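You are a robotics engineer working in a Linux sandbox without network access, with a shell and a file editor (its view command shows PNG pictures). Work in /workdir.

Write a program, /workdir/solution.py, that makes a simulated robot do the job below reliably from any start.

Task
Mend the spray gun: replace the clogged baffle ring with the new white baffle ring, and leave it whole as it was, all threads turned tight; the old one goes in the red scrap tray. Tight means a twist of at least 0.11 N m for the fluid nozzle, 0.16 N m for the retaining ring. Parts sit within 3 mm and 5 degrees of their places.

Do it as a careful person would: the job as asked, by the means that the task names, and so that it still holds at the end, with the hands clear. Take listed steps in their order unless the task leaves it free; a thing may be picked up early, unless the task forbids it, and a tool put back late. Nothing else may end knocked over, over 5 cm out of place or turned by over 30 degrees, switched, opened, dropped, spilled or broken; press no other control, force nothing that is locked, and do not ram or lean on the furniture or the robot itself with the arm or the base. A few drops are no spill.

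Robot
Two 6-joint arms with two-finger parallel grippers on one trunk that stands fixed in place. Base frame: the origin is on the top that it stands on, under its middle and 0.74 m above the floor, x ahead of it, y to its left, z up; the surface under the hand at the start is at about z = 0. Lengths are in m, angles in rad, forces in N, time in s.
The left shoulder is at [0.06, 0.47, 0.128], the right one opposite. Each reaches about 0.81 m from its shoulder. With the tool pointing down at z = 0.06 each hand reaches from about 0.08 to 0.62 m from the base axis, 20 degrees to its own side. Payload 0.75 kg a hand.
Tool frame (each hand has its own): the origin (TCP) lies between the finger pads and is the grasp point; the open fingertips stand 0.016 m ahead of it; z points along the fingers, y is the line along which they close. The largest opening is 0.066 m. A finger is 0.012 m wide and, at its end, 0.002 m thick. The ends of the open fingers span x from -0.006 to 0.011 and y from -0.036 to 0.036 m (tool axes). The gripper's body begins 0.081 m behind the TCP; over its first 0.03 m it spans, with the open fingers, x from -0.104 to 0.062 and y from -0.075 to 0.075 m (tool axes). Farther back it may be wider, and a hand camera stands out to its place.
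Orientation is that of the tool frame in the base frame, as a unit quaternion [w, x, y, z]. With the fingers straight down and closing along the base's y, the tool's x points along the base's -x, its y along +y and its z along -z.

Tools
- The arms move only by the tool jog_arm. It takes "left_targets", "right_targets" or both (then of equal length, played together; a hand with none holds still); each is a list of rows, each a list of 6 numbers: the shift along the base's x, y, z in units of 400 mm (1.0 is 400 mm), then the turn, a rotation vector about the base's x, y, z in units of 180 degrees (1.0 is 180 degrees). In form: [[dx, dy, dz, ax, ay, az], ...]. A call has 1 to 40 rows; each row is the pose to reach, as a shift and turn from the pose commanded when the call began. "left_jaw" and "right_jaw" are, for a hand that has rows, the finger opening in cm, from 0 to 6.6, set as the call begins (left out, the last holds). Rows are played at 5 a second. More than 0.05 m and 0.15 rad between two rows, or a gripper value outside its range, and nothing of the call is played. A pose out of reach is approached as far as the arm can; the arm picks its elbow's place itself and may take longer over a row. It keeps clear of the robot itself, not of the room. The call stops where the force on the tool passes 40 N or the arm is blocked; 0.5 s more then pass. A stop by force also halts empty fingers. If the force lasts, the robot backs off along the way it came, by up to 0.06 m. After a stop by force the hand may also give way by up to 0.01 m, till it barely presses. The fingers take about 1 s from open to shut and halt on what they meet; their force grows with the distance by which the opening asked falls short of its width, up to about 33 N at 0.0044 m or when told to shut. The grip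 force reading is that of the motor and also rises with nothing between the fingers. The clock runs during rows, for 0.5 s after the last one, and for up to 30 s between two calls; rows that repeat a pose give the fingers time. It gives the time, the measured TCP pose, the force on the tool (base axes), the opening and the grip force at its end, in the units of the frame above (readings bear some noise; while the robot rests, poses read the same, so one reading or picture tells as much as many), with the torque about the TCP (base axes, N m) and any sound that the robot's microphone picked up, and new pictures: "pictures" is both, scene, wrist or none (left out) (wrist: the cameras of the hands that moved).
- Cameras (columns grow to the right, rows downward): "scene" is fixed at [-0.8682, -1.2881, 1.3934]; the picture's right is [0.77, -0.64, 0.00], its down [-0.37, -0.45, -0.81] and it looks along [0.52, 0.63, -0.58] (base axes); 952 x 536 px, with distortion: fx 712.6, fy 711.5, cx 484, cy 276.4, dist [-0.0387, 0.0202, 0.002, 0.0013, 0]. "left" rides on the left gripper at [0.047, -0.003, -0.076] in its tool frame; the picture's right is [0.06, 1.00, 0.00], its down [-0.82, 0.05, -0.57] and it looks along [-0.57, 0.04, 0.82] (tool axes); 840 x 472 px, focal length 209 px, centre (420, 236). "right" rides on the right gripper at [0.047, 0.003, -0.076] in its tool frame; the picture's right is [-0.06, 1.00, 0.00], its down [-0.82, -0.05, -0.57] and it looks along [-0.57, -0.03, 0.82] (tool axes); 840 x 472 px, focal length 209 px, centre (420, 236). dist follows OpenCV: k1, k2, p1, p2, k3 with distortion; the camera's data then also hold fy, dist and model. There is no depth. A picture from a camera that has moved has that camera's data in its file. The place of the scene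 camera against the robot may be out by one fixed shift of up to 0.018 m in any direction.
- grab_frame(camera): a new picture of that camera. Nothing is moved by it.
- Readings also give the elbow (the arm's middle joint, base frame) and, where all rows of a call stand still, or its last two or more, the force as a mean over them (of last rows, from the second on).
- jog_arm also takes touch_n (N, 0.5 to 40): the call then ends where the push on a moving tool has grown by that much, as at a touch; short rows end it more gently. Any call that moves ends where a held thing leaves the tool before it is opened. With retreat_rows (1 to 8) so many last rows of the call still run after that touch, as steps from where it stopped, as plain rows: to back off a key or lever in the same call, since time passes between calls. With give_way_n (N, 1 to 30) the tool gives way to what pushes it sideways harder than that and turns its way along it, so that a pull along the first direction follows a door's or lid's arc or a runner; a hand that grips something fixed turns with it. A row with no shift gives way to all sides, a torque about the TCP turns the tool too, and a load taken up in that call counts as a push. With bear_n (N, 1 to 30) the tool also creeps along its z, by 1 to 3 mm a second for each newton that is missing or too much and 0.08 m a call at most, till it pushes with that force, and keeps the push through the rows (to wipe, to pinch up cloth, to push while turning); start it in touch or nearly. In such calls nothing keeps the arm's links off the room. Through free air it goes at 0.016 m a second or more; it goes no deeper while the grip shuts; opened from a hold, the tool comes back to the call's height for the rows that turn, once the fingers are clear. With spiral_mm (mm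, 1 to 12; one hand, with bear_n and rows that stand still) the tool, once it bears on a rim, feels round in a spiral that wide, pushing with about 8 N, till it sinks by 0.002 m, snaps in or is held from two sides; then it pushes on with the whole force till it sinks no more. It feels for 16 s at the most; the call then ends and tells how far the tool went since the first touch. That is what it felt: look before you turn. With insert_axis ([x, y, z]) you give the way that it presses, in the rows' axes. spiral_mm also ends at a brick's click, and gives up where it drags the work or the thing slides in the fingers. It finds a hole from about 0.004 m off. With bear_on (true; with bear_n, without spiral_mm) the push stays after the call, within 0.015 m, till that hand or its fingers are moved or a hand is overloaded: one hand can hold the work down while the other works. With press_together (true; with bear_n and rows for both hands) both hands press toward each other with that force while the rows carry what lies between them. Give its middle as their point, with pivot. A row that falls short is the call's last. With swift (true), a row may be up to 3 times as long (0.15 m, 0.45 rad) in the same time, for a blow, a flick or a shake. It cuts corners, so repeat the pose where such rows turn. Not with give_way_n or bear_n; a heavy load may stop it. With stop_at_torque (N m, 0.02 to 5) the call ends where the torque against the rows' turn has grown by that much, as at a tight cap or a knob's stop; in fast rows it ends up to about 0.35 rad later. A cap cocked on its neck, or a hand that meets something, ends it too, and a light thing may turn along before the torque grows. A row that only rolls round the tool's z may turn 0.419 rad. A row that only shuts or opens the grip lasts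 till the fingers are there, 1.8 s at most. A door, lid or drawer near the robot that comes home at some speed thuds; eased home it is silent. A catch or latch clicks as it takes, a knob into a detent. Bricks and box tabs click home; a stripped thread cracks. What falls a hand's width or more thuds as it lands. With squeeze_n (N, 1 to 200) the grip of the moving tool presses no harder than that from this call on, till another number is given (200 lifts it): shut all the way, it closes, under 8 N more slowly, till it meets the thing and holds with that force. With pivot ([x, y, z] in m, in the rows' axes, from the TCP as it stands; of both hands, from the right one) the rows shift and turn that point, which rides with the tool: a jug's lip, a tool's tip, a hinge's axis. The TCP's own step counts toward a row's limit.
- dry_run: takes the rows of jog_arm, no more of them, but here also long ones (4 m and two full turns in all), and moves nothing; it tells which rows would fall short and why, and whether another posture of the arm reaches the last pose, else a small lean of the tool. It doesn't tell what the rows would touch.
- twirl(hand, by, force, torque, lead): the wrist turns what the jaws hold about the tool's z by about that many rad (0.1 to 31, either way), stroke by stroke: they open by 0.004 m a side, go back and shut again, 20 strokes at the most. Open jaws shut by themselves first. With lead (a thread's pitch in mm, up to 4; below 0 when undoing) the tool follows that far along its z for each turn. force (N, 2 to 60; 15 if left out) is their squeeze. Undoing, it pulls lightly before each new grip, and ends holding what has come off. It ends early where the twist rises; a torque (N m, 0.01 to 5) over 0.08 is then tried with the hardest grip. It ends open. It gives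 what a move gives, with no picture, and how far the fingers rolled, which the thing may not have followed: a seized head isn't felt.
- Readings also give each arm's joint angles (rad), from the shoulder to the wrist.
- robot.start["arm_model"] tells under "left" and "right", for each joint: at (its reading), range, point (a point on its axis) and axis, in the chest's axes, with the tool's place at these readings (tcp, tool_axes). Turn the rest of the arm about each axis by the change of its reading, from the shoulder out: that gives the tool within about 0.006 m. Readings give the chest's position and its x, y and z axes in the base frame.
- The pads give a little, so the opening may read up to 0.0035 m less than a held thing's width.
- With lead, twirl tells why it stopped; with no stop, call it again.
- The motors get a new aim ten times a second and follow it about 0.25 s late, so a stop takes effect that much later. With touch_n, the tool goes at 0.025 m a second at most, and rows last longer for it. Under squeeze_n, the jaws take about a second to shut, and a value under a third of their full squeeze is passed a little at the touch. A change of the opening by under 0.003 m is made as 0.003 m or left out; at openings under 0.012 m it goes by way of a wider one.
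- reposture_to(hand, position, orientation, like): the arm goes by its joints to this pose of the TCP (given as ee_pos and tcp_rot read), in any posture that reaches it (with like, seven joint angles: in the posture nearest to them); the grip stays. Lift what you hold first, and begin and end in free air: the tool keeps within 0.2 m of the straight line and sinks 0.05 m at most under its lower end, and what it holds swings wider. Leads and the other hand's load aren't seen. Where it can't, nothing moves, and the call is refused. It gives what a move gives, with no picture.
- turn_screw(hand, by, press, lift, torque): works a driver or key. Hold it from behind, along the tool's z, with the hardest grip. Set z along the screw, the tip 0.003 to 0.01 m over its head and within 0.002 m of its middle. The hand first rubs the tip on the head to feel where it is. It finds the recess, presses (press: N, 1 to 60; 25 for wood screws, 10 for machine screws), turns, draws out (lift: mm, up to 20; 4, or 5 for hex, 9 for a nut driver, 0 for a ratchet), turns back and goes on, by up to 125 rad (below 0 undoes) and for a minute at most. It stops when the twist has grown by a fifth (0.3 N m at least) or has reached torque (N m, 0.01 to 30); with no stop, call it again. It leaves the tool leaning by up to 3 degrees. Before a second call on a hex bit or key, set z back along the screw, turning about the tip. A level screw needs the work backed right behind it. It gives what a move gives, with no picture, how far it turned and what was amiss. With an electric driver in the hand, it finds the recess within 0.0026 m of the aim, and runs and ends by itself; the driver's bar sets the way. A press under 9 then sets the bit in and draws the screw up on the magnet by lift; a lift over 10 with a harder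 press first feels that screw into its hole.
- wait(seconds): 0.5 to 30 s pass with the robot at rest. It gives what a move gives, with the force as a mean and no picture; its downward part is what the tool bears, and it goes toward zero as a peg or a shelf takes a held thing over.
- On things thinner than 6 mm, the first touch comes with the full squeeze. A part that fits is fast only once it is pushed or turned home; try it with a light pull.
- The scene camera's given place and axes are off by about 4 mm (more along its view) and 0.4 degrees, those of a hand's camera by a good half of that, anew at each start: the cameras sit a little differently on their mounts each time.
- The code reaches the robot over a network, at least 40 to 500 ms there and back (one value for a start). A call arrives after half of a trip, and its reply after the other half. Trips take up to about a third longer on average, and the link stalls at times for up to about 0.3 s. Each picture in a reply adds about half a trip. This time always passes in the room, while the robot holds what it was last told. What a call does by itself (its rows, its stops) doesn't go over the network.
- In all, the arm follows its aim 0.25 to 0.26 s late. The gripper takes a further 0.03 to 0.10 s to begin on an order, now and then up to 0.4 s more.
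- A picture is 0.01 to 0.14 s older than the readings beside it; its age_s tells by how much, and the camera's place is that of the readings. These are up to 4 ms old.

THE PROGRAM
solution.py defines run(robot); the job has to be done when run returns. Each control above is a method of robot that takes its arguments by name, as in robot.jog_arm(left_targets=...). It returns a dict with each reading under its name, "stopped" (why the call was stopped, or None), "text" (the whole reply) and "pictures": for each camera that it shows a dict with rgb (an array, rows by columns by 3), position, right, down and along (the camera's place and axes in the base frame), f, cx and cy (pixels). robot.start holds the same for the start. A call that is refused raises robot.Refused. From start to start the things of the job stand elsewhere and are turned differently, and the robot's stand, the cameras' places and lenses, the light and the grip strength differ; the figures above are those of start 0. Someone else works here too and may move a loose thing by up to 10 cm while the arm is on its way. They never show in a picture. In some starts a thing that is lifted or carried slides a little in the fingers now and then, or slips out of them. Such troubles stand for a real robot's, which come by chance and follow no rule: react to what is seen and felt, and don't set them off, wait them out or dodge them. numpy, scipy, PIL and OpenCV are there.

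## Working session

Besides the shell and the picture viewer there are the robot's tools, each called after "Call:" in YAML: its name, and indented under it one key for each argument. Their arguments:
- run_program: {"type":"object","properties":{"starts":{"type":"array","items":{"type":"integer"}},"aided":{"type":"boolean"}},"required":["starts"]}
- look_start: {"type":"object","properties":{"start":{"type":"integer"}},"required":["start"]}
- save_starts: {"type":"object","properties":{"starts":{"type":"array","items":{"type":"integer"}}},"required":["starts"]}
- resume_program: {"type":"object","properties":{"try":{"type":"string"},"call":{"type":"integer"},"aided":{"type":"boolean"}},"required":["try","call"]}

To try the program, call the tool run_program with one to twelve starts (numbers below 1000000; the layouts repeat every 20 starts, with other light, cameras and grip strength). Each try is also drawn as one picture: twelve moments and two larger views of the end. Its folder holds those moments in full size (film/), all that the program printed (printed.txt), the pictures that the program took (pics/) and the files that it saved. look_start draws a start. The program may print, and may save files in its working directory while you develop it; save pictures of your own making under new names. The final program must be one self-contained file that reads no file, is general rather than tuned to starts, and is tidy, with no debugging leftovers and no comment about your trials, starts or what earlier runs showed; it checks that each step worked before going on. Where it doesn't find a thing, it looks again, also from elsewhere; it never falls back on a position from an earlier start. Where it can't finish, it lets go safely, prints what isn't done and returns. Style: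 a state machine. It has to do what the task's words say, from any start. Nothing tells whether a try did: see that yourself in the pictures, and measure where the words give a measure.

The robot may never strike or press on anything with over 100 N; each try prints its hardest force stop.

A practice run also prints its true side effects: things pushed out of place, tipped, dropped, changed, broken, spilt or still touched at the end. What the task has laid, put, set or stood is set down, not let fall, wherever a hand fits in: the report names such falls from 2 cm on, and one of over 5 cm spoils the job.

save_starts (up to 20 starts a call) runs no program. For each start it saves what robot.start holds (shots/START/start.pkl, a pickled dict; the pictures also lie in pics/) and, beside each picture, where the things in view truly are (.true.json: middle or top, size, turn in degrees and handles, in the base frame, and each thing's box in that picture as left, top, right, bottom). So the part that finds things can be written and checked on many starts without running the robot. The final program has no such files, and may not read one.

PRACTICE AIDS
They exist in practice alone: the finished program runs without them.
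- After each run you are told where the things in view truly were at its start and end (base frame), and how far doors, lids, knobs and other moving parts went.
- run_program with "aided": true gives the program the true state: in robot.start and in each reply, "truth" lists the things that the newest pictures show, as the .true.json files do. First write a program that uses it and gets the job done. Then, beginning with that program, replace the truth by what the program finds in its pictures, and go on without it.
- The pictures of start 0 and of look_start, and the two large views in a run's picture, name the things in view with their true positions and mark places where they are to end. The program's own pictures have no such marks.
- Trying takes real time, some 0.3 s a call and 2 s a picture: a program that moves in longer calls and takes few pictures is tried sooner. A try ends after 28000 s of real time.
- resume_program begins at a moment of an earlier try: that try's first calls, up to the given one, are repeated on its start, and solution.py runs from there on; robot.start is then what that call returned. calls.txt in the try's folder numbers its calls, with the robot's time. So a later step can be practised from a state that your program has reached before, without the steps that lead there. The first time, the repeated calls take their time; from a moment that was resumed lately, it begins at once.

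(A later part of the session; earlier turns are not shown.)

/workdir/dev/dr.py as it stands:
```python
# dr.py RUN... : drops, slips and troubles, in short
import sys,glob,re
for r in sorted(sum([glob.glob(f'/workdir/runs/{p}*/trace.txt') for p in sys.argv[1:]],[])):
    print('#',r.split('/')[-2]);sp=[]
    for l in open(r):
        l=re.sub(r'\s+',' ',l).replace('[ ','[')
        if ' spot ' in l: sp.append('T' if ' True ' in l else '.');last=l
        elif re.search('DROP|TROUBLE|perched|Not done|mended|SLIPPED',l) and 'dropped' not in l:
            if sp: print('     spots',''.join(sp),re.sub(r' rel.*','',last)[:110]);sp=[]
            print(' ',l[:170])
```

```bash
cd /workdir && python3 dev/dr.py 053 | cut -c1-160
```

```text
# 053_start2022
   273 DROP fluid nozzle [165. -110.5 236.8] 
   351 DROP clogged baffle ring [146.2 -76.7 225.1] 
   417 DROP white baffle ring [194.6 -105.5 243. ] 
     spots TT  439 r spot white baffle ring True [232.1 -151.1 12.2] t0 a0 true [233. -163.] z8 y-88 t0
   523 TROUBLE fit the nozzle : row 5 (right hand): the held thing left the tool; the commanded pose is no 
     spots TT  543 r spot fluid nozzle True [246.5 -239.1 16. ] t0 a0 true [246. -247.] z8 y-150 t0
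   560 TROUBLE fit the nozzle : row 6 (right hand): the held thing left the tool; the commanded pose is no 
     spots TT  580 r spot fluid nozzle True [251.1 -234.8 16. ] t0 a0 true [251. -242.] z8 y-140 t0
   916 DROP retaining ring [244. -344.1 216.1] 
     spots .TTTT...  967 r spot retaining ring False [241.6 -346.6 204.6] t2 a-160 true [375. -499.] z0 y-156 t0
   981 perched retaining ring False [137.4 -67.9 181.2] t90 a30 true [375. -499.] z0 y-156 t0 15s 
     spots ................. 1071 l spot retaining ring False [241.6 -346.6 204.6] t2 a-160 true [375. -499.] z0 y-156 t0
  1086 perched retaining ring False [148.2 -73.5 170.6] t140 a-30 true [375. -499.] z0 y-156 t0 14s 
  1086 TROUBLE fit the ring : the retaining ring is nowhere to be seen 
     spots .TTTT... 1135 r spot retaining ring False [241.6 -346.6 204.6] t2 a-160 true [375. -499.] z0 y-156 t0
  1149 perched retaining ring False [136.4 -64.9 175.2] t90 a-150 true [375. -499.] z0 y-156 t0 13s 
     spots ................. 1239 l spot retaining ring False [241.6 -346.6 204.6] t2 a-160 true [375. -499.] z0 y-156 t0
  1254 perched retaining ring False [146.9 -73.1 173.6] t140 a-30 true [375. -499.] z0 y-156 t0 14s 
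  1254 TROUBLE fit the ring : the retaining ring is nowhere to be seen 
     spots .TTTT... 1303 r spot retaining ring False [241.6 -346.6 204.6] t2 a-160 true [375. -499.] z0 y-156 t0
  1317 perched retaining ring False [144.2 -71.7 174.3] t115 a-23 true [375. -499.] z0 y-156 t0 12s 
     spots ................. 1407 l spot retaining ring False [241.6 -346.6 204.6] t2 a-160 true [375. -499.] z0 y-156 t0
  1422 perched retaining ring False [139.7 -66. 167.4] t50 a13 true [375. -499.] z0 y-156 t0 11s 
  1422 TROUBLE fit the ring : the retaining ring is nowhere to be seen 
     spots .TTTT... 1471 r spot retaining ring False [241.6 -346.6 204.6] t2 a-160 true [375. -499.] z0 y-156 t0
  1485 perched retaining ring False [143.3 -68.7 167.6] t140 a-30 true [375. -499.] z0 y-156 t0 11s 
     spots ................. 1575 l spot retaining ring False [241.6 -346.6 204.6] t2 a-160 true [375. -499.] z0 y-156 t0
  1590 perched retaining ring False [145.3 -73.1 167.6] t140 a-30 true [375. -499.] z0 y-156 t0 12s 
  1590 TROUBLE fit the ring : the retaining ring is nowhere to be seen 
     spots .TTTT... 1639 r spot retaining ring False [241.6 -346.6 204.6] t2 a-160 true [375. -499.] z0 y-156 t0
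  1653 perched retaining ring False [143.2 -72.9 163.9] t68 a68 true [375. -499.] z0 y-156 t0 13s 
     spots ................. 1743 l spot retaining ring False [241.6 -346.6 204.6] t2 a-160 true [375. -499.] z0 y-156 t0
  1758 perched retaining ring False [135.1 -65.4 164.2] t165 a13 true [375. -499.] z0 y-156 t0 12s 
  1758 TROUBLE fit the ring : the retaining ring is nowhere to be seen 
     spots .TTTT... 1807 r spot retaining ring False [241.6 -346.6 204.6] t2 a-160 true [375. -499.] z0 y-156 t0
  1821 perched retaining ring False [134. -64.5 183.3] t115 a157 true [375. -499.] z0 y-156 t0 11s 
     spots ................. 1909 l spot retaining ring False [241.6 -346.6 204.6] t2 a-160 true [375. -499.] z0 y-156 t0
  1924 perched retaining ring False [147.3 -73.6 170.6] t140 a-30 true [375. -499.] z0 y-156 t0 11s 
  1924 TROUBLE fit the ring : the retaining ring is nowhere to be seen 
     spots .TTTT... 1973 r spot retaining ring False [241.6 -346.6 204.6] t2 a-160 true [375. -499.] z0 y-156 t0
  1987 perched retaining ring False [137.1 -63.7 175.2] t90 a-150 true [375. -499.] z0 y-156 t0 13s 
     spots ................. 2077 l spot retaining ring False [241.6 -346.6 204.6] t2 a-160 true [375. -499.] z0 y-156 t0
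  2092 perched retaining ring False [142.7 -65.8 167.4] t50 a13 true [375. -499.] z0 y-156 t0 13s 
  2092 TROUBLE fit the ring : the retaining ring is nowhere to be seen 
     spots .TTTT... 2141 r spot retaining ring False [241.6 -346.6 204.6] t2 a-160 true [375. -499.] z0 y-156 t0
  2155 perched retaining ring False [143.3 -69.1 164.6] t140 a-30 true [375. -499.] z0 y-156 t0 13s 
     spots ................. 2245 l spot retaining ring False [241.6 -346.6 204.6] t2 a-160 true [375. -499.] z0 y-156 t0
  2260 perched retaining ring False [133.4 -72.6 172.2] t90 a-170 true [375. -499.] z0 y-156 t0 13s 
  2260 TROUBLE fit the ring : the retaining ring is nowhere to be seen 
  2265 Not done: fit the ring, align the cap, tighten the ring, check the cap, check the tray, clear the hands 
# 053_start2028
   115 DROP retaining ring [235.2 -222.6 242.2] 
     spots TTTT  197 r spot retaining ring True [255.6 -348.1 31.4] t90 a-137 true [259. -357.] z7 y141 t90
   212 TROUBLE take off the ring : the retaining ring is not where it was 
     spots TT  233 r spot retaining ring True [257.1 -349.6 31.4] t90 a-136 true [259. -357.] z7 y141 t90
   251 TROUBLE take off the ring : the retaining ring is not where it was 
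     spots TTTTTT..  298 r spot retaining ring False [257.5 -348.6 31.4] t90 a-132 true [259. -357.] z7 y141 t90
   312 perched retaining ring False [221.8 -61.1 169.9] t68 a68 true [259. -357.] z7 y141 t90 14s 
     spots .....................  422 l spot retaining ring False [257.5 -348.6 31.4] t90 a-132 true [259. -357.] z7 y141 t90
   437 perched retaining ring False [215.9 -60.4 171.3] t115 a90 true [259. -357.] z7 y141 t90 14s 
   437 TROUBLE take off the ring : the retaining ring is nowhere to be seen 
     spots TT  455 r spot retaining ring True [255.8 -352.3 31.4] t90 a44 true [259. -357.] z7 y141 t90
   464 TROUBLE take off the ring : the retaining ring is not where it was 
     spots TT  483 r spot retaining ring True [257. -349.4 31.4] t90 a-135 true [259. -357.] z7 y141 t90
   497 TROUBLE take off the ring : the retaining ring is not where it was 
     spots TTTTTT..  544 r spot retaining ring False [257.3 -349. 31.4] t90 a-133 true [259. -357.] z7 y141 t90
   558 perched retaining ring False [211.6 -61.5 166.2] t90 a-170 true [259. -357.] z7 y141 t90 14s 
     spots .....................  668 l spot retaining ring False [257.3 -349. 31.4] t90 a-133 true [259. -357.] z7 y141 t90
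   683 perched retaining ring False [219.8 -58. 173.4] t50 a90 true [259. -357.] z7 y141 t90 14s 
   683 TROUBLE take off the ring : the retaining ring is nowhere to be seen 
     spots TT  701 r spot retaining ring True [258.2 -349. 31.4] t90 a-137 true [259. -357.] z7 y141 t90
   713 TROUBLE take off the ring : the retaining ring is not where it was 
     spots TT  732 r spot retaining ring True [257. -349.2 31.4] t90 a-135 true [259. -357.] z7 y141 t90
   745 TROUBLE take off the ring : the retaining ring is not where it was 
   751 Not done: take off the ring, take off the cap, unscrew the nozzle, take off the nozzle, scrap the old baffle, fit the new baffle, align the new baffle, f
# 053_start2030
   150 TROUBLE take off the cap : row 6 (right hand): the held thing left the tool; the commanded pose is no 
   275 DROP fluid nozzle [229.3 -228. 239.4] 
     spots ...TTT  313 r spot fluid nozzle True [348.5 -229.7 9.8] t90 a-90 true [348. -237.] z-3 y-1 t90
   349 TROUBLE take off the nozzle : the right arm cannot reach [0.2 -0.3 0. ] 
     spots TT  381 r spot fluid nozzle True [220.7 -317.9 16. ] t0 a0 true [218. -319.] z8 y-58 t0
   405 DROP clogged baffle ring [231.1 -141.2 192. ] 
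   469 DROP white baffle ring [223.5 -257.4 213.2] 
     spots TTTTTT  510 r spot white baffle ring True [219.9 -260. 18.7] t0 a0 true [220. -261.] z14 y-72 t0
   915 DROP retaining ring [253.7 -418.8 170.9] 
     spots TT  935 r spot retaining ring True [255.6 -417.9 18. ] t0 a0 true [255. -418.] z8 y-177 t0
  1218 The spray gun is mended. 
# 053_start2039
   292 DROP clogged baffle ring [239.7 88.9 239.9] 
     spots TTTTTTT  375 l spot clogged baffle ring True [231.6 241.1 8.2] t0 a0 true [227. 233.] z4 y157 t0
  1048 The spray gun is mended. 
# 053_start2041
   111 DROP retaining ring [227.7 -53.9 235.2] 
   282 DROP fluid nozzle [224.9 -8.1 241.7] 
   396 DROP white baffle ring [177.5 -174.5 242.5] 
     spots TT  415 r spot white baffle ring True [168.4 -202. 18.7] t0 a0 true [169. -202.] z14 y-51 t0
   750 DROP air cap [199. -177.1 241.9] 
     spots .TT  774 r spot air cap True [227.1 -307.5 22.7] t96 a-156 true [225. -309.] z0 y122 t95
   783 TROUBLE fit the cap : row 4 (right hand): the force on the tool passed its limit at 41 N (the re 
     spots TT  850 r spot air cap True [185.9 -300.9 24. ] t0 a0 true [186. -304.] z8 y-138 t0
  1204 The spray gun is mended. 
# 053_start2043
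   124 DROP retaining ring [214.9 27.3 204.5] 
   306 DROP fluid nozzle [233.7 -133.7 221.9] 
     spots TTTTTT  396 r spot fluid nozzle True [230.8 -223.4 16. ] t0 a0 true [229. -224.] z8 y-64 t0
   457 DROP white baffle ring [243.1 -64.8 240. ] 
     spots TTTTTT  599 r spot white baffle ring True [263. -246.5 12.2] t0 a0 true [262. -248.] z8 y159 t0
   629 TROUBLE fit the new baffle : row 8 (right hand): the held thing left the tool; the commanded pose is no 
     spots TT  648 r spot white baffle ring True [238.8 -186.3 12.2] t0 a0 true [239. -190.] z7 y121 t12
  1360 The spray gun is mended. 
# 053_start2046
   631 DROP air cap [264.9 -218.7 163.8] 
     spots TT  653 r spot air cap True [264.7 -206.1 24. ] t0 a0 true [262. -202.] z8 y-24 t0
   734 DROP retaining ring [245.4 -120.5 246.8] 
     spots TT  753 r spot retaining ring True [208.4 -53.9 10. ] t0 a0 true [204. -50.] z0 y175 t0
  1094 The spray gun is mended. 
# 053_start2049
   321 DROP white baffle ring [274.1 -224.7 186.8] 
     spots TTTTTTT  451 r spot white baffle ring True [265.7 -296.8 12.2] t0 a0 true [269. -297.] z8 y166 t0
   459 TROUBLE fit the new baffle : the white baffle ring is not where it was 
     spots TT  478 r spot white baffle ring True [256.4 -332.8 12.2] t0 a0 true [258. -334.] z8 y166 t0
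   566 DROP fluid nozzle [234.7 -203.3 238.1] 
     spots TT  585 r spot fluid nozzle True [236.9 -254.1 16. ] t0 a0 true [237. -255.] z8 y2 t0
   876 DROP air cap [221. -206.5 237.2] 
     spots TT  895 r spot air cap True [216.7 -250.6 24. ] t0 a0 true [217. -251.] z8 y-22 t0
  1194 TROUBLE fit the ring : the retaining ring does not go onto the gun 
  1440 TROUBLE tighten the ring : the right hand does not get around the retaining ring 
  1639 The spray gun is mended. 
```

```bash
cd /workdir; ls; wc -l src/*; cat dev/b.sh; ls runs | tail -20
```

```text
__pycache__
dev
good_041.py
pics
runs
shots
solution.py
src
src_031
src_037
src_040
src_041
src_046
start0
v
   328 src/10_geometry.py
   246 src/20_vision.py
   119 src/30_models.py
   191 src/40_arm.py
   107 src/45_eye.py
   535 src/50_shop.py
   511 src/60_job.py
  2037 total
#!/bin/bash
# b.sh [RUN CALL] [extra python]
cd /workdir; cat src/[1-6]* dev/h2.py > solution.py
if [ -n "$2" ]; then python3 -c "
import pickle,glob
m=pickle.load(open(glob.glob('runs/$1*/marks.pkl')[0],'rb'));print('STATE=',($2,m[$2]))" >> solution.py; shift; shift; fi
echo "$1" >> solution.py; python3 -m py_compile solution.py
046_start2005
046_start2007
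046_start2008
046_start2010
046_start2016
046_start2019
047_start2016
048_start2016
049_start2016
050_start2010
051_start2000
052_start2010
053_start2022
053_start2028
053_start2030
053_start2039
053_start2041
053_start2043
053_start2046
053_start2049
```

```bash
cd /workdir; cat src/50_shop.py
```

```text
# ---------------------------------------------------------------- workshop

PLAY = {FINE[0]: slack(0.15, 0.3, 1, 1), MEDIUM[0]: slack(1, 1, 3, 3), COARSE[0]: slack(3, 2, 12, 6)}


class Workshop:
    """The two hands, what is known of the things on the bench, and how to look at them."""

    CRUISE = 0.24
    LEAFLET_TOP, LEAFLET_SLOPE = 0.265, 0.36
    FIXTURES = [(np.array(top), radius) for *top, radius in           # the robot's mast and the feet of its arms
                [(0, 0, 0.08, 0.05), (-0.02, 0, 0.7, 0.025), (0, 0.47, 0.17, 0.09), (0, -0.47, 0.17, 0.09)]]
    LOOKOUTS = [(0.18, 0.12, 0), (0.18, 0.3, 0), (0.32, 0.2, 0), (0.2, 0.0, 60), (0.25, 0.25, 90), (0.1, 0.25, 0)]

    def __init__(self, robot):
        self.robot = robot
        self.right, self.left = self.hands = Hand(robot, 'right'), Hand(robot, 'left')
        self.bodies = {BENCH: Body([], Pose())}     # station or part: its body
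        self.places = {}                            # part: its station, the hand that holds it, or None if lost
        self.leads = collections.defaultdict(list)  # part: where it was lost, and has seemed to be since
        self.sure = set()                           # the stations on which a part has been seen
        self.leaflet = np.zeros((0, 2))             # points of the bench that the upright leaflet shuts off

    def other(self, hand):
        return self.left if hand is self.right else self.right

    def parts_at(self, place):
        return [part for part in self.places if self.places[part] is place]

    def note(self, part, place, pose):
        self.places[part], self.bodies[part] = place, part.body(pose)

    def middle(self, part):
        return self.bodies[part].pose(part.middle)

    def neighbours(self, part):
        """The other parts that lie about, or did when they were last seen."""
        return [other for other in self.places if other is not part and self.bodies[other].pose.t[2] < 0.05]

    def on_gun(self, z, yaw=0.0):
        return self.bodies[GUN].pose @ Pose.upright(0, 0, z, yaw)

    def head(self, but):
        """The bodies that make up the gun's head, but for one part."""
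        parts = self.parts_at(GUN)
        stem = Body(POST if parts else NECK, self.bodies[GUN].pose)
        return [stem] + [self.bodies[part] for part in parts if part is not but]

    def pin(self):
        return self.bodies[BOARD].pose(PIN)

    def support(self, point):
        """Where a part at a point of the bench would belong, and at what height it would lie."""
        for station in (BOARD, TRAY, GUN):
            plate, local = station.solids[0], self.bodies[station].pose.inv()(point)
            if station is BOARD and np.linalg.norm((local - PIN)[:2]) < 6 * MM:
                return BOARD, PIN[2]
            if (plate.low < local)[:2].all() and (local < plate.high)[:2].all():
                return BENCH if station is GUN else station, station.floor
        return BENCH, 0.0

    def clearance(self, part, point):
        """The room between a part at a point of the bench and the other things there."""
        others = [(self.middle(other), other.radius) for other in self.neighbours(part)] + self.FIXTURES
        if part is not NEW_BAFFLE:
            others.append((self.pin(), PIN_RADIUS))
        if self.support(point)[0] is BENCH and len(self.leaflet):
            others.append((self.leaflet[np.linalg.norm(self.leaflet - point[:2], axis=1).argmin()], 20 * MM))
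        return min(np.linalg.norm(middle[:2] - point[:2]) - radius for middle, radius in others) - part.radius

    # -- looking

    def shift(self, station, pose):
        """Note a station's new pose. What is on it goes along."""
        for part in self.parts_at(station):
            self.bodies[part].pose = pose @ self.bodies[station].pose.inv() @ self.bodies[part].pose
        self.bodies[station] = Body(station.solids, pose)

    def sight(self, hand, station):
        """Take a picture and place the station by it."""
        if station is BENCH:
            self.level(hand, hand.view())
            return True
        known = self.bodies[station].pose if station in self.bodies else None
        pose = hand.locate(hand.view(), station, known, station in self.sure)
        if pose:
            yaw = known.yaw + wrap(pose.yaw - known.yaw, station.period) if known else pose.yaw
            self.shift(station, Pose.upright(*pose.t, yaw))
        return pose is not None

    def level(self, hand, view):
        """Over the bare bench, what is in sight of the stations tells the hand's tilt and height."""
        bodies = {station: Body(station.solids, self.bodies[station].pose, slack(0, 4, 12))
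                  for station in (GUN, BOARD, TRAY)}
        tool = view.fit(hand.pose, hand.mount, slack(1, 0, 0, 3), list(bodies.values()), COARSE)
        if sum(body.support for body in bodies.values()) > 30:
            hand.error = hand.bearing = tool.twist_from(hand.read)
            for station, body in bodies.items():
                if body.seen(0.6, 20):
                    self.shift(station, body.pose)

    def find_leaflet(self, hand):
        """Level the hand by any station in sight, and note what is seen of the leaflet."""
        view = hand.view()
        any(hand.locate(view, station) for station in (GUN, BOARD, TRAY))
        for patch in view.blobs(hand.camera, 'paper', 0, 3000):
            points = np.unique(patch[:, :2].round(2), axis=0)
            self.leaflet = np.vstack([self.leaflet, points[(abs(points - [0.44, 0]) < [0.17, 0.42]).all(axis=1)]])

    def lookouts(self, hand):
        """Take the hand to one place after another from which it sees its side of the bench."""
        mirror = 1 if hand is self.left else -1
        self.retire(self.other(hand))
        for x, y, heading in self.LOOKOUTS:
            pose = Pose(downward(-mirror * heading * DEG), [x, mirror * y, 0.27])
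            if hand.reach(pose) is not None:
                hand.glide(pose)
                yield

    def find(self, hand, station):
        """Look for a station from where the hand is, then from elsewhere."""
        if not any(self.sight(hand, station) for _ in itertools.chain([None], self.lookouts(hand))):
            raise Trouble(f'the {station.name} is not to be seen')

    def look(self, hand, focus=None, reaches=MEDIUM):
        """Correct the hand's pose against its station; measure the part in focus and tell if it is seen."""
        view, station = hand.view(), hand.station
        if station is BENCH and reaches is COARSE:
            self.level(hand, view)
        base, target = self.bodies[station], [self.bodies[focus]] if focus else []
        if station is GUN:
            others = self.head(focus)
        else:
            others = [self.bodies[part].shadow() for part in self.parts_at(station) if part is not focus]
        fixed, veil = [base] + others, [body.shadow() for body in target]

        def fitted(bodies, schedule, start):
            prior = hand.read.nudged(hand.bearing) if reaches is FINE else hand.pose
            return view.fit(prior, hand.mount, PLAY[reaches[0]], bodies, schedule, start)

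        if reaches is FINE:
            tool = fitted(fixed + veil, FINE, hand.pose)
        else:
            options = []
            for start in (hand.pose, fitted([base] + [body.shadow() for body in others] + veil, reaches, hand.pose)):
                if station is GUN:
                    start = self.centre_head(view, start, hand.mount, others + target, reaches is COARSE)
                tool = fitted(fixed + (target if station is GUN else veil), MEDIUM[2:], start)
                support = sum(body.support for body in fixed + target)
                options.append((support - 2 * len(options), base.seen(0.3, 10), tool))
            _, steady, tool = max(options, key=lambda option: option[0])
            if not steady and station is not BENCH:
                raise Trouble(f'the {station.name} is not where it was')
        seen = False
        if focus:
            body, before = target[0], target[0].pose
            self.aim_at(view, tool @ hand.mount, focus, fixed, reaches is FINE)
            closer = fitted(fixed + target, FINE, tool)
            self.vouch(view, closer @ hand.mount, focus, body)
            seen = (body.seen(0.3 if station is GUN else 0.4 * focus.contrast, 12)
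                    and (focus is NEW_BAFFLE or np.linalg.norm(self.middle(focus) - self.pin()) > 9 * MM))
            body.slack, body.prior = slack(), None
            tool, body.pose = (closer, body.pose) if seen else (tool, before)
            self.sure |= {station} if seen else set()
        hand.error = tool.twist_from(hand.read)
        if reaches is not FINE:
            hand.bearing = hand.error
        return seen

    @staticmethod
    def centre_head(view, tool, mount, head, wide):
        """The vice alone leaves the tilt in doubt: swing the tool about its foot till the head fits too."""
        for reach, step, span in [(slack(7, z=6), slack(0.4, z=3), 2)] * wide + [(slack(1.2), slack(0.2), 1)]:
            twist, score = view.search(tool @ mount, head, reach, step, span=span)
            if score > 0.2:
                tool = head[0].pose @ head[0].pose.nudged(twist).inv() @ tool
        return tool

    def aim_at(self, view, camera, part, others, fine):
        """Give a part its slack, and bring its outline close to where the picture shows it."""
        body = self.bodies[part]
        turn = bool(part.period or part.on_side(body.pose)) * (6 if fine else 21)
        if self.places[part] is GUN:
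            body.pose = body.prior = Pose.upright(*self.on_gun(body.pose.t[2]).t, body.pose.yaw)
            body.slack = slack(0.5, turn, 0.2, 0.7 if fine else 2)
            reach = slack(0, turn, 0.5, 1.5 if fine else 6)
        else:
            body.slack = slack(0, turn, 3, 0.3)
            reach = slack(0, turn, 2 if fine else 10, 0)
        twist, _ = view.search(camera, [body], reach, slack(1, 3, 0.5, 0.5), others)
        body.pose = body.pose.nudged(twist)
        if not fine:
            body.pose = self.vary(view, camera, part, body.pose, others)
        if body.prior:
            body.prior = Pose.upright(*body.prior.t, body.pose.yaw)
        elif abs(body.pose.tilt - part.posture(body.pose)) > 5 * DEG:
            body.slack = slack(3, turn, 3, 1.5)

    def variants(self, part, pose):
        """A part's pose, and others that look much like it: turned about its axis, or leaning on an edge."""
        if part.on_side(pose):
            return [pose]
        poses = [pose] + [pose @ Pose.upright(0, 0, 0, yaw) for yaw in np.arange(30, part.period / DEG - 20, 30) * DEG]
        point = pose(part.middle)
        z = self.support(point)[1]
        if point[2] < 0.05 and any(self.support(point + out)[1] > z for out in circle(12) * (part.radius + 4 * MM)):
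            flat = part.settled(pose, z)
            poses += [flat] + [part.resting(rot(axis * 16 * DEG) @ flat.R, np.r_[point[:2], z]) for axis in circle(8)]
        return poses

    def vary(self, view, camera, part, pose, others):
        """The variant of a part's pose that fits a picture best."""
        options = []
        for variant in self.variants(part, pose):
            reach = slack(0, 15 * bool(part.period), 1 + 30 * np.linalg.norm(variant.R[:, 2] - pose.R[:, 2]))
            twist, score = view.search(camera, [part.body(variant)], reach, slack(1, 3, 0.7), others)
            options.append((score, pose) if variant is pose else (score - 0.04, variant.nudged(twist)))
        return max(options, key=lambda option: option[0])[1]

    @staticmethod
    def vouch(view, camera, part, body):
        """The shiny nozzle mirrors the bench, which makes its edges faint: there its grey cone counts too."""
        if part is NOZZLE and body.pose.t[2] < 0.05:
            weight, radius = (8, 20 * MM) if part.on_side(body.pose) else (20, 10 * MM)
            cone, around = body.pose(UP * 21 * MM) + circle(24) * 2 * MM, body.pose(UP * 13 * MM) + circle(24) * radius
            body.support += weight * (view.island(camera, cone, around) - 0.4)

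    def watch(self, hand, part, reaches=MEDIUM):
        """Look, and insist on seeing the part."""
        if not self.look(hand, part, reaches) and not self.look(hand, part, COARSE):
            if self.places[part] is not GUN:
                self.places[part] = None
            raise Trouble(f'the {part.name} is not where it was')

    def spot(self, hand, part, near=False):
        """Search the bench under the camera for a part, or just near to where it was, and note how it lies."""
        view, camera, guesses, fits = hand.view(), hand.camera, {tilt: [] for tilt in part.postures}, []
        scenery = [self.bodies[GUN].shadow()]
        self.cover_known(view, camera, part)
        centre = self.middle(part) if near else (camera.t + hand.pose.t) / 2
        for tile in grid(slack(xy=30 if near else 150), slack(xy=30)):
            point = centre + tile[3:]
            point[2] = self.support(point)[1]
            for R in part.turns():
                body = part.body(part.resting(R, point))
                twist, score = view.search(camera, [body], slack(xy=16), slack(xy=2), scenery, span=1.5)
                guesses[part.posture(body.pose)].append((score, R, point + twist[3:]))
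        for candidates in guesses.values():
            taken = []
            for _, R, point in sorted(candidates, key=lambda guess: -guess[0]):
                if len(taken) == 6:
                    break
                if self.plausible(part, point) and sum(np.linalg.norm(point - other) < 6 * MM for other in taken) < 2:
                    taken.append(point)
                    body = part.body(part.resting(R, np.r_[point[:2], self.support(point)[1]]))
                    turn = 20 * bool(part.period or part.on_side(body.pose))
                    twist, _ = view.search(camera, [body], slack(0, turn, 4), slack(1, 5, 0.8), scenery)
                    body.pose = self.vary(view, camera, part, body.pose.nudged(twist), scenery)
                    body.slack = slack(0, turn / 4, 3, 3)
                    view.fit(hand.pose, hand.mount, slack(), [body] + scenery, FINE)
                    self.vouch(view, camera, part, body)
                    if body.seen(0.5 * part.contrast, 24):
                        as_before = 3 * near * body.pose.R[:, 2] @ self.bodies[part].pose.R[:, 2]
                        fits.append((body.support - 0.4 * part.contrast * body.edges + as_before, body.pose))
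        if fits:
            pose = max(fits, key=lambda fit: fit[0])[1]
            place, z = self.support(pose(part.middle))
            ray, level = pose(part.middle) - camera.t, part.resting(pose.R, UP * z)(part.middle)[2]
            self.note(part, place, pose.shifted(ray * ((level - camera.t[2]) / ray[2] - 1)))
        return bool(fits)

    def plausible(self, part, point):
        """Whether a part can have come to lie at a point of the bench. Only scrap gets near the tray's walls."""
        by_tray = (abs(self.bodies[TRAY].pose.inv()(point)) < TRAY.solids[0].high + 8 * MM)[:2].all()
        return (0 < point[0] < 0.5 and abs(point[1]) < 0.6 and self.clearance(part, point) > -8 * MM
                and (part is OLD_BAFFLE or not by_tray))

    def cover_known(self, view, camera, part):
        """Mask the edges that belong to other things than the part."""
        for station in (BOARD, TRAY, GUN):
            view.paint(camera.inv()(self.bodies[station].pose(station.solids[0].hull)), None)
        for other in self.neighbours(part):
            view.paint(camera.inv()(self.bodies[other].pose(other.hull)), edge=5)
        for patch in view.blobs(camera, 'paper', 0, 3000):
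            if np.median(patch[:, 0]) > 0.35:
                view.paint(camera.inv()(patch))
        if part is not NEW_BAFFLE:
            pin = [self.pin() + circle(8) * PIN_RADIUS + UP * z for z in (-6 * MM, 6 * MM)]
            view.paint(camera.inv()(np.vstack(pin)), edge=5)

    def review(self, hand):
        """See that the parts at the hand's station are still in their places; look round for those that are not."""
        for part in self.parts_at(hand.station):
            if not self.look(hand, part, COARSE) and self.bodies[part].edges > 25 and not self.spot(hand, part):
                self.places[part] = None

    def confirm(self, hand, part):
        """Look at a spotted part from other sides till two views agree on how it lies."""
        for _ in range(3):
            before, middle = self.bodies[part].pose, self.middle(part)
            if not (self.hover(hand, middle, hand.pose.yaw + 90 * DEG, 0.12) and self.spot(hand, part, near=True)):
                break
            agreement = self.bodies[part].pose.R[:, 2] @ before.R[:, 2]
            symmetric = part.on_side(before) and 180 * DEG in part.postures
            if max(agreement, -agreement * symmetric) > 0.75 and np.linalg.norm(self.middle(part) - middle) < 0.02:
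                return True
        return False

    def on_head(self, hand, part):
        """See whether a lost part has slid back onto the gun's head."""
        yaw = self.bodies[part].pose.yaw
        for z in np.arange(part.rest, part.clear, 10 * MM):
            self.note(part, GUN, Pose.upright(*self.on_gun(z).t, yaw))
            if self.look(hand, part, COARSE) and self.bodies[part].seen(0.55, 20):
                return True
        return False

    def perched(self, hand, part, share):
        """See from several sides whether a lost part hangs askew on the gun's head, and note how."""
        start, shots = hand.pose, []
        for forward, aside in [(0, 0), (0.03, 0.045), (0.03, -0.045), (-0.02, 0.045), (-0.02, -0.045)]:
            tool = start.shifted(rot(UP * start.yaw) @ [forward, aside, abs(aside) / 2])
            if not shots or len(shots) < 3 and self.ease(hand, tool) < 5:
                hand.glide(tool)
                self.look(hand, reaches=COARSE)
                shots.append((hand.view(), hand.camera))
        head = self.head(part)

        def merit(bodies):
            total = 0.0
            for view, camera in shots:
                view.fit(camera, Pose(), slack(), fitted := [Body(b.solids, b.pose, b.slack) for b in bodies], FINE)
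                total += sum(body.support - share * body.edges for body in fitted)
            return total

        gain, body = max(((merit([body] + head), body) for body in self.hangings(shots, part, head)),
                         key=lambda option: option[0])
        self.places[part], self.bodies[part] = PERCH, body
        return len(shots) > 1 and gain > merit(head) + 30 * share

    def hangings(self, shots, part, head):
        """The likeliest ways in which some views show a part on the gun's head."""
        def at(pose):
            return Body(part.solids if pose.tilt < 25 * DEG else part.figure, pose, slack(1, 1, 0.4, 0.4))

        centre, guesses = self.on_gun((part.home + part.clear) / 2 + 3 * MM).t + part.middle, []
        reach = slack(xy=18, z=(part.clear - part.home) / 2 / MM + 6)
        for tilt in np.array([8, 20, 34, 50, 68, 90, 115, 140, 165]) * DEG:
            for axis in circle(int(4 + 14 * np.sin(tilt))):
                R = rot(axis * tilt) @ rot(UP * self.bodies[part].pose.yaw)
                pose = Pose(R, centre - R @ part.middle)
                twist, score = search(shots, [at(pose)], reach, slack(xy=3, z=3), span=3)
                guesses.append((score, pose.nudged(twist)))
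        for _, pose in sorted(guesses, key=lambda guess: -guess[0])[:10]:
            for reach, step in [(slack(8, 8, 2, 2), slack(8, 8, 1, 2)), (slack(3, 3, 1, 1), slack(3, 3, 0.5, 1))] * 2:
                pose = pose.nudged(search(shots, [at(pose)], reach, step, head, span=step[5] / MM)[0])
            yield at(pose)

    def searches(self, hand, part, origin):
        """Look for a part ever farther from where it was lost, then with the other hand. Tell each time if it shows."""
        def take_bearings(seeker):
            self.rise(seeker)
            seeker.jaws(0.066)
            self.visit_gun(seeker, part)

        def scan(seeker, least, most):
            for point in sorted(points, key=lambda point: np.linalg.norm(point - origin)):
                if least <= np.linalg.norm(point - origin) < most and self.hover(seeker, point, 0.0):
                    yield self.spot(seeker, part) and self.confirm(seeker, part)

        points = [origin + step[3:] for step in grid(slack(xy=800), slack(xy=100))]
        points = [point for point in points if 0.06 < point[0] < 0.42 and abs(point[1]) < 0.55]
        over_head = np.linalg.norm(origin - self.on_gun(part.clear + 0.02).t) < 0.08
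        if over_head or hand.station is None:
            take_bearings(hand)
        yield over_head and self.on_head(hand, part)
        yield from scan(hand, 0, 0.15)
        take_bearings(hand)
        yield self.perched(hand, part, 0.7)
        yield from scan(hand, 0.15, 1)
        take_bearings(self.other(hand))
        yield from scan(self.other(hand), 0, 1)
        take_bearings(hand)
        yield self.perched(hand, part, 0.35)

    def seek(self, hand, part):
        """Find a lost part. A place where it has twice seemed to be, but could not be taken, is passed over."""
        leads, last = self.leads[part], self.bodies[part].pose
        leads[:] = leads or [last.t]
        for shows in self.searches(hand, part, leads[0]):
            if shows and sum(np.linalg.norm(self.middle(part) - lead) < 0.025 for lead in leads[1:]) < 2:
                leads.append(self.middle(part))
                return
            self.note(part, None, last)
        del leads[1:]
        raise Trouble(f'the {part.name} is nowhere to be seen')

    # -- getting about

    @staticmethod
    def first_in_reach(hand, R, points):
        for point in points:
            joints = hand.reach(Pose(R, point))
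            if joints is not None and joints[2] > 0.55:
                return Pose(R, point)
        return None

    def aloft(self, hand, pose):
        """A pose at cruising height, drawn in toward the shoulder where the arm is too short."""
        above, inward = np.r_[pose.t[:2], self.CRUISE], unit((hand.shoulder - pose.t) * [1, 1, 0])
        points = [above + back * inward for back in np.arange(0, 0.13, 0.015)]
        return self.first_in_reach(hand, pose.R, points) or Pose(pose.R, above)

    def rise(self, hand):
        """Go straight up, out of harm's way, as far as the arm reaches."""
        heights = np.arange(self.CRUISE, hand.pose.t[2] + 0.005, -0.005)
        target = self.first_in_reach(hand, hand.pose.R, [[*hand.pose.t[:2], z] for z in heights])
        if target:
            hand.glide(target)
        target = self.aloft(hand, hand.pose)
        if hand.station is BENCH and hand.pose.t[2] < self.CRUISE - 0.015 and hand.reach(target) is not None:
            hand.glide(target)

    @staticmethod
    def travel(hand, pose):
        """Go to a pose without sinking before the hand is over it."""
        over = Pose(pose.R, [*pose.t[:2], hand.pose.t[2]])
        if over.t[2] > pose.t[2] and np.linalg.norm(over.t - hand.pose.t) > 0.04 and hand.reach(over) is not None:
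            hand.glide(over)
        hand.glide(pose)

    def retire(self, hand):
        """Take a hand to its own side of the bench."""
        home = hand.shoulder * [0, 0.9, 0] + [0.25, 0, 0.29]
        if np.linalg.norm(hand.pose.t - home) > 0.04:
            self.rise(hand)
            hand.switch(None)
            hand.glide(Pose(downward(0), home))

    def visit(self, hand, station, vantage):
        """Go to the pose `vantage()` over a station, and take bearings there."""
        if hand.station is not station:
            self.retire(self.other(hand))
            self.rise(hand)
            hand.switch(station)
        elif np.linalg.norm((vantage().t - hand.pose.t)[:2]) > 0.01:
            self.rise(hand)
        for _ in range(3):
            self.travel(hand, vantage())
            self.find(hand, station)
            if np.linalg.norm(vantage().t - hand.pose.t) < 0.035:
                return
        raise Trouble(f'the {hand.side} hand does not get over the {station.name}')

    def hover(self, hand, point, heading, leeway=0.0):
        """Bring the hand to a new view of a point of the bench, and tell if it could: as low, as near to a heading
        and as straight over the point as there is room, within a leeway."""
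        shifts = [shift for shift in grid(slack(xy=120), slack(xy=40))[:, 3:] if np.linalg.norm(shift) <= leeway]
        options = itertools.product(shifts, (0.1, 0.16, self.CRUISE), np.array([0, 1, -1, 2, -2, 3, -3, 4]) * 45 * DEG)
        for shift, z, turn in sorted(options, key=lambda way: np.linalg.norm(way[0]) + way[1] + 0.01 * abs(way[2])):
            low, high = (Pose(downward(heading + turn), [*(point + shift)[:2], level]) for level in (z, self.CRUISE))
            fresh = hand.station is not BENCH or np.linalg.norm((low @ hand.mount).t - hand.camera.t) > 0.04
            if fresh and not self.crowding(low, RING) and self.ease(hand, low) + self.ease(hand, high) < 3:
                self.retire(self.other(hand))
                self.rise(hand)
                hand.switch(BENCH)
                hand.glide(high)
                hand.glide(low)
                self.level(hand, hand.view())
                return True
        return False

    def lean_over(self, hand, pose, lean):
        """Go to `pose(lean)`. Leaning forward changes the arm's error much, so take bearings on the way."""
        for between in np.arange(10 * DEG, lean - 2 * DEG, 12 * DEG):
            hand.glide(pose(between))
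            self.look(hand, reaches=COARSE)
        hand.glide(pose(lean))

    def ease(self, hand, pose):
        """What speaks against a tool pose: an elbow or a wrist near its stops, or standing out
        toward the end of the bench. Infinite out of reach."""
        joints = hand.reach(pose)
        if joints is None:
            return np.inf
        excess = [abs(joints[2] - 1.7) - 0.9, abs(joints[5]) - 2.6, joints[4] - 2.05,
                  10 * (abs(hand.elbow(joints)[1]) - 0.55), 10 * (abs(pose(UP * -0.12)[1]) - 0.41)]
        return 10 * np.maximum(excess, 0).sum()

    def strain_at_gun(self, hand, pose):
        """`ease`, and how badly the camera sees the vice: it is best seen to one side of the hand,
        and leaves the picture as the camera's side of the hand goes down."""
        aslant = abs(wrap(pose.yaw - self.bodies[GUN].pose.yaw - np.pi))
        return self.ease(hand, pose) + abs(aslant - 90 * DEG) / (45 * DEG) + 10 * max(0, -pose.R[2, 0] - 0.25)

    def stance(self, hand, part):
        """The heading and the least lean with which a hand works on a part at the gun."""
        best = (np.inf,)
        for lean in np.array([0, -8, 8, -16, 16, -24, 24, -32, -40]) * DEG:
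            for heading in HEADINGS if best[0] > abs(lean) / (8 * DEG) else []:
                pose = Pose(downward(heading, lean), self.on_gun(part.clear + 0.04).t)
                best = min(best, (self.strain_at_gun(hand, pose) + abs(lean) / (8 * DEG), heading, lean))
        if best[0] == np.inf:
            raise Trouble(f'the gun is out of reach for the {hand.side} arm')
        return best[1:]

    def visit_gun(self, hand, part):
        stance = self.stance(hand, part)
        self.visit(hand, GUN, lambda: Pose(downward(*stance), self.on_gun(part.clear + 0.04).t))
        return stance

    def crowding(self, pose, part):
        """How far the gripper at a pose cuts into a margin around the gun, the other parts, the leaflet
        and the robot's own posts."""
        half = part.width / 2 / MM + 7
        probes = [[3, half, 14, 4], [2, half + 6, -4, 10], [0, half + 14, -22, 16], [0, 65, -95, 15], [50, 0, -85, 20],
                  [-92, 0, -97, 16], [-55, 0, -97, 16], [0, 0, -150, 40], [0, 0, -200, 45]]
        probes = np.array(probes + [[x, -y, z, r] for x, y, z, r in probes[:4]]) * MM
        points = pose(probes[:, :3])
        gun = self.bodies[GUN].pose
        posts = [(gun([x * MM, 0, top * MM]), radius * MM)
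                 for x, top, radius in [(0, 191, 25), (22, 125, 22), (-40, 112, 20), (-82, 112, 50), (-130, 95, 22)]]
        posts += [(np.r_[self.middle(other)[:2], self.bodies[other].pose(other.hull)[:, 2].max()], other.radius)
                  for other in self.neighbours(part)]
        posts.append((self.pin() + UP * 7 * MM, PIN_RADIUS * (part is not NEW_BAFFLE)))
        posts = self.FIXTURES + ([] if self.places.get(part) is PERCH else posts)
        gaps = [np.maximum(np.linalg.norm((points - top)[:, :2], axis=1) - radius, points[:, 2] - top[2])
                for top, radius in posts]
        if len(self.leaflet):
            feet = points[:, None, :2] - points[:, None, 2:] * [self.LEAFLET_SLOPE, 0]
            nearest = np.linalg.norm(feet - self.leaflet, axis=2).min(axis=1)
            gaps.append(np.maximum(nearest, points[:, 2] - self.LEAFLET_TOP))
        return max(0, 12 * MM - (gaps - probes[:, 3]).min()) / (3 * MM)
```

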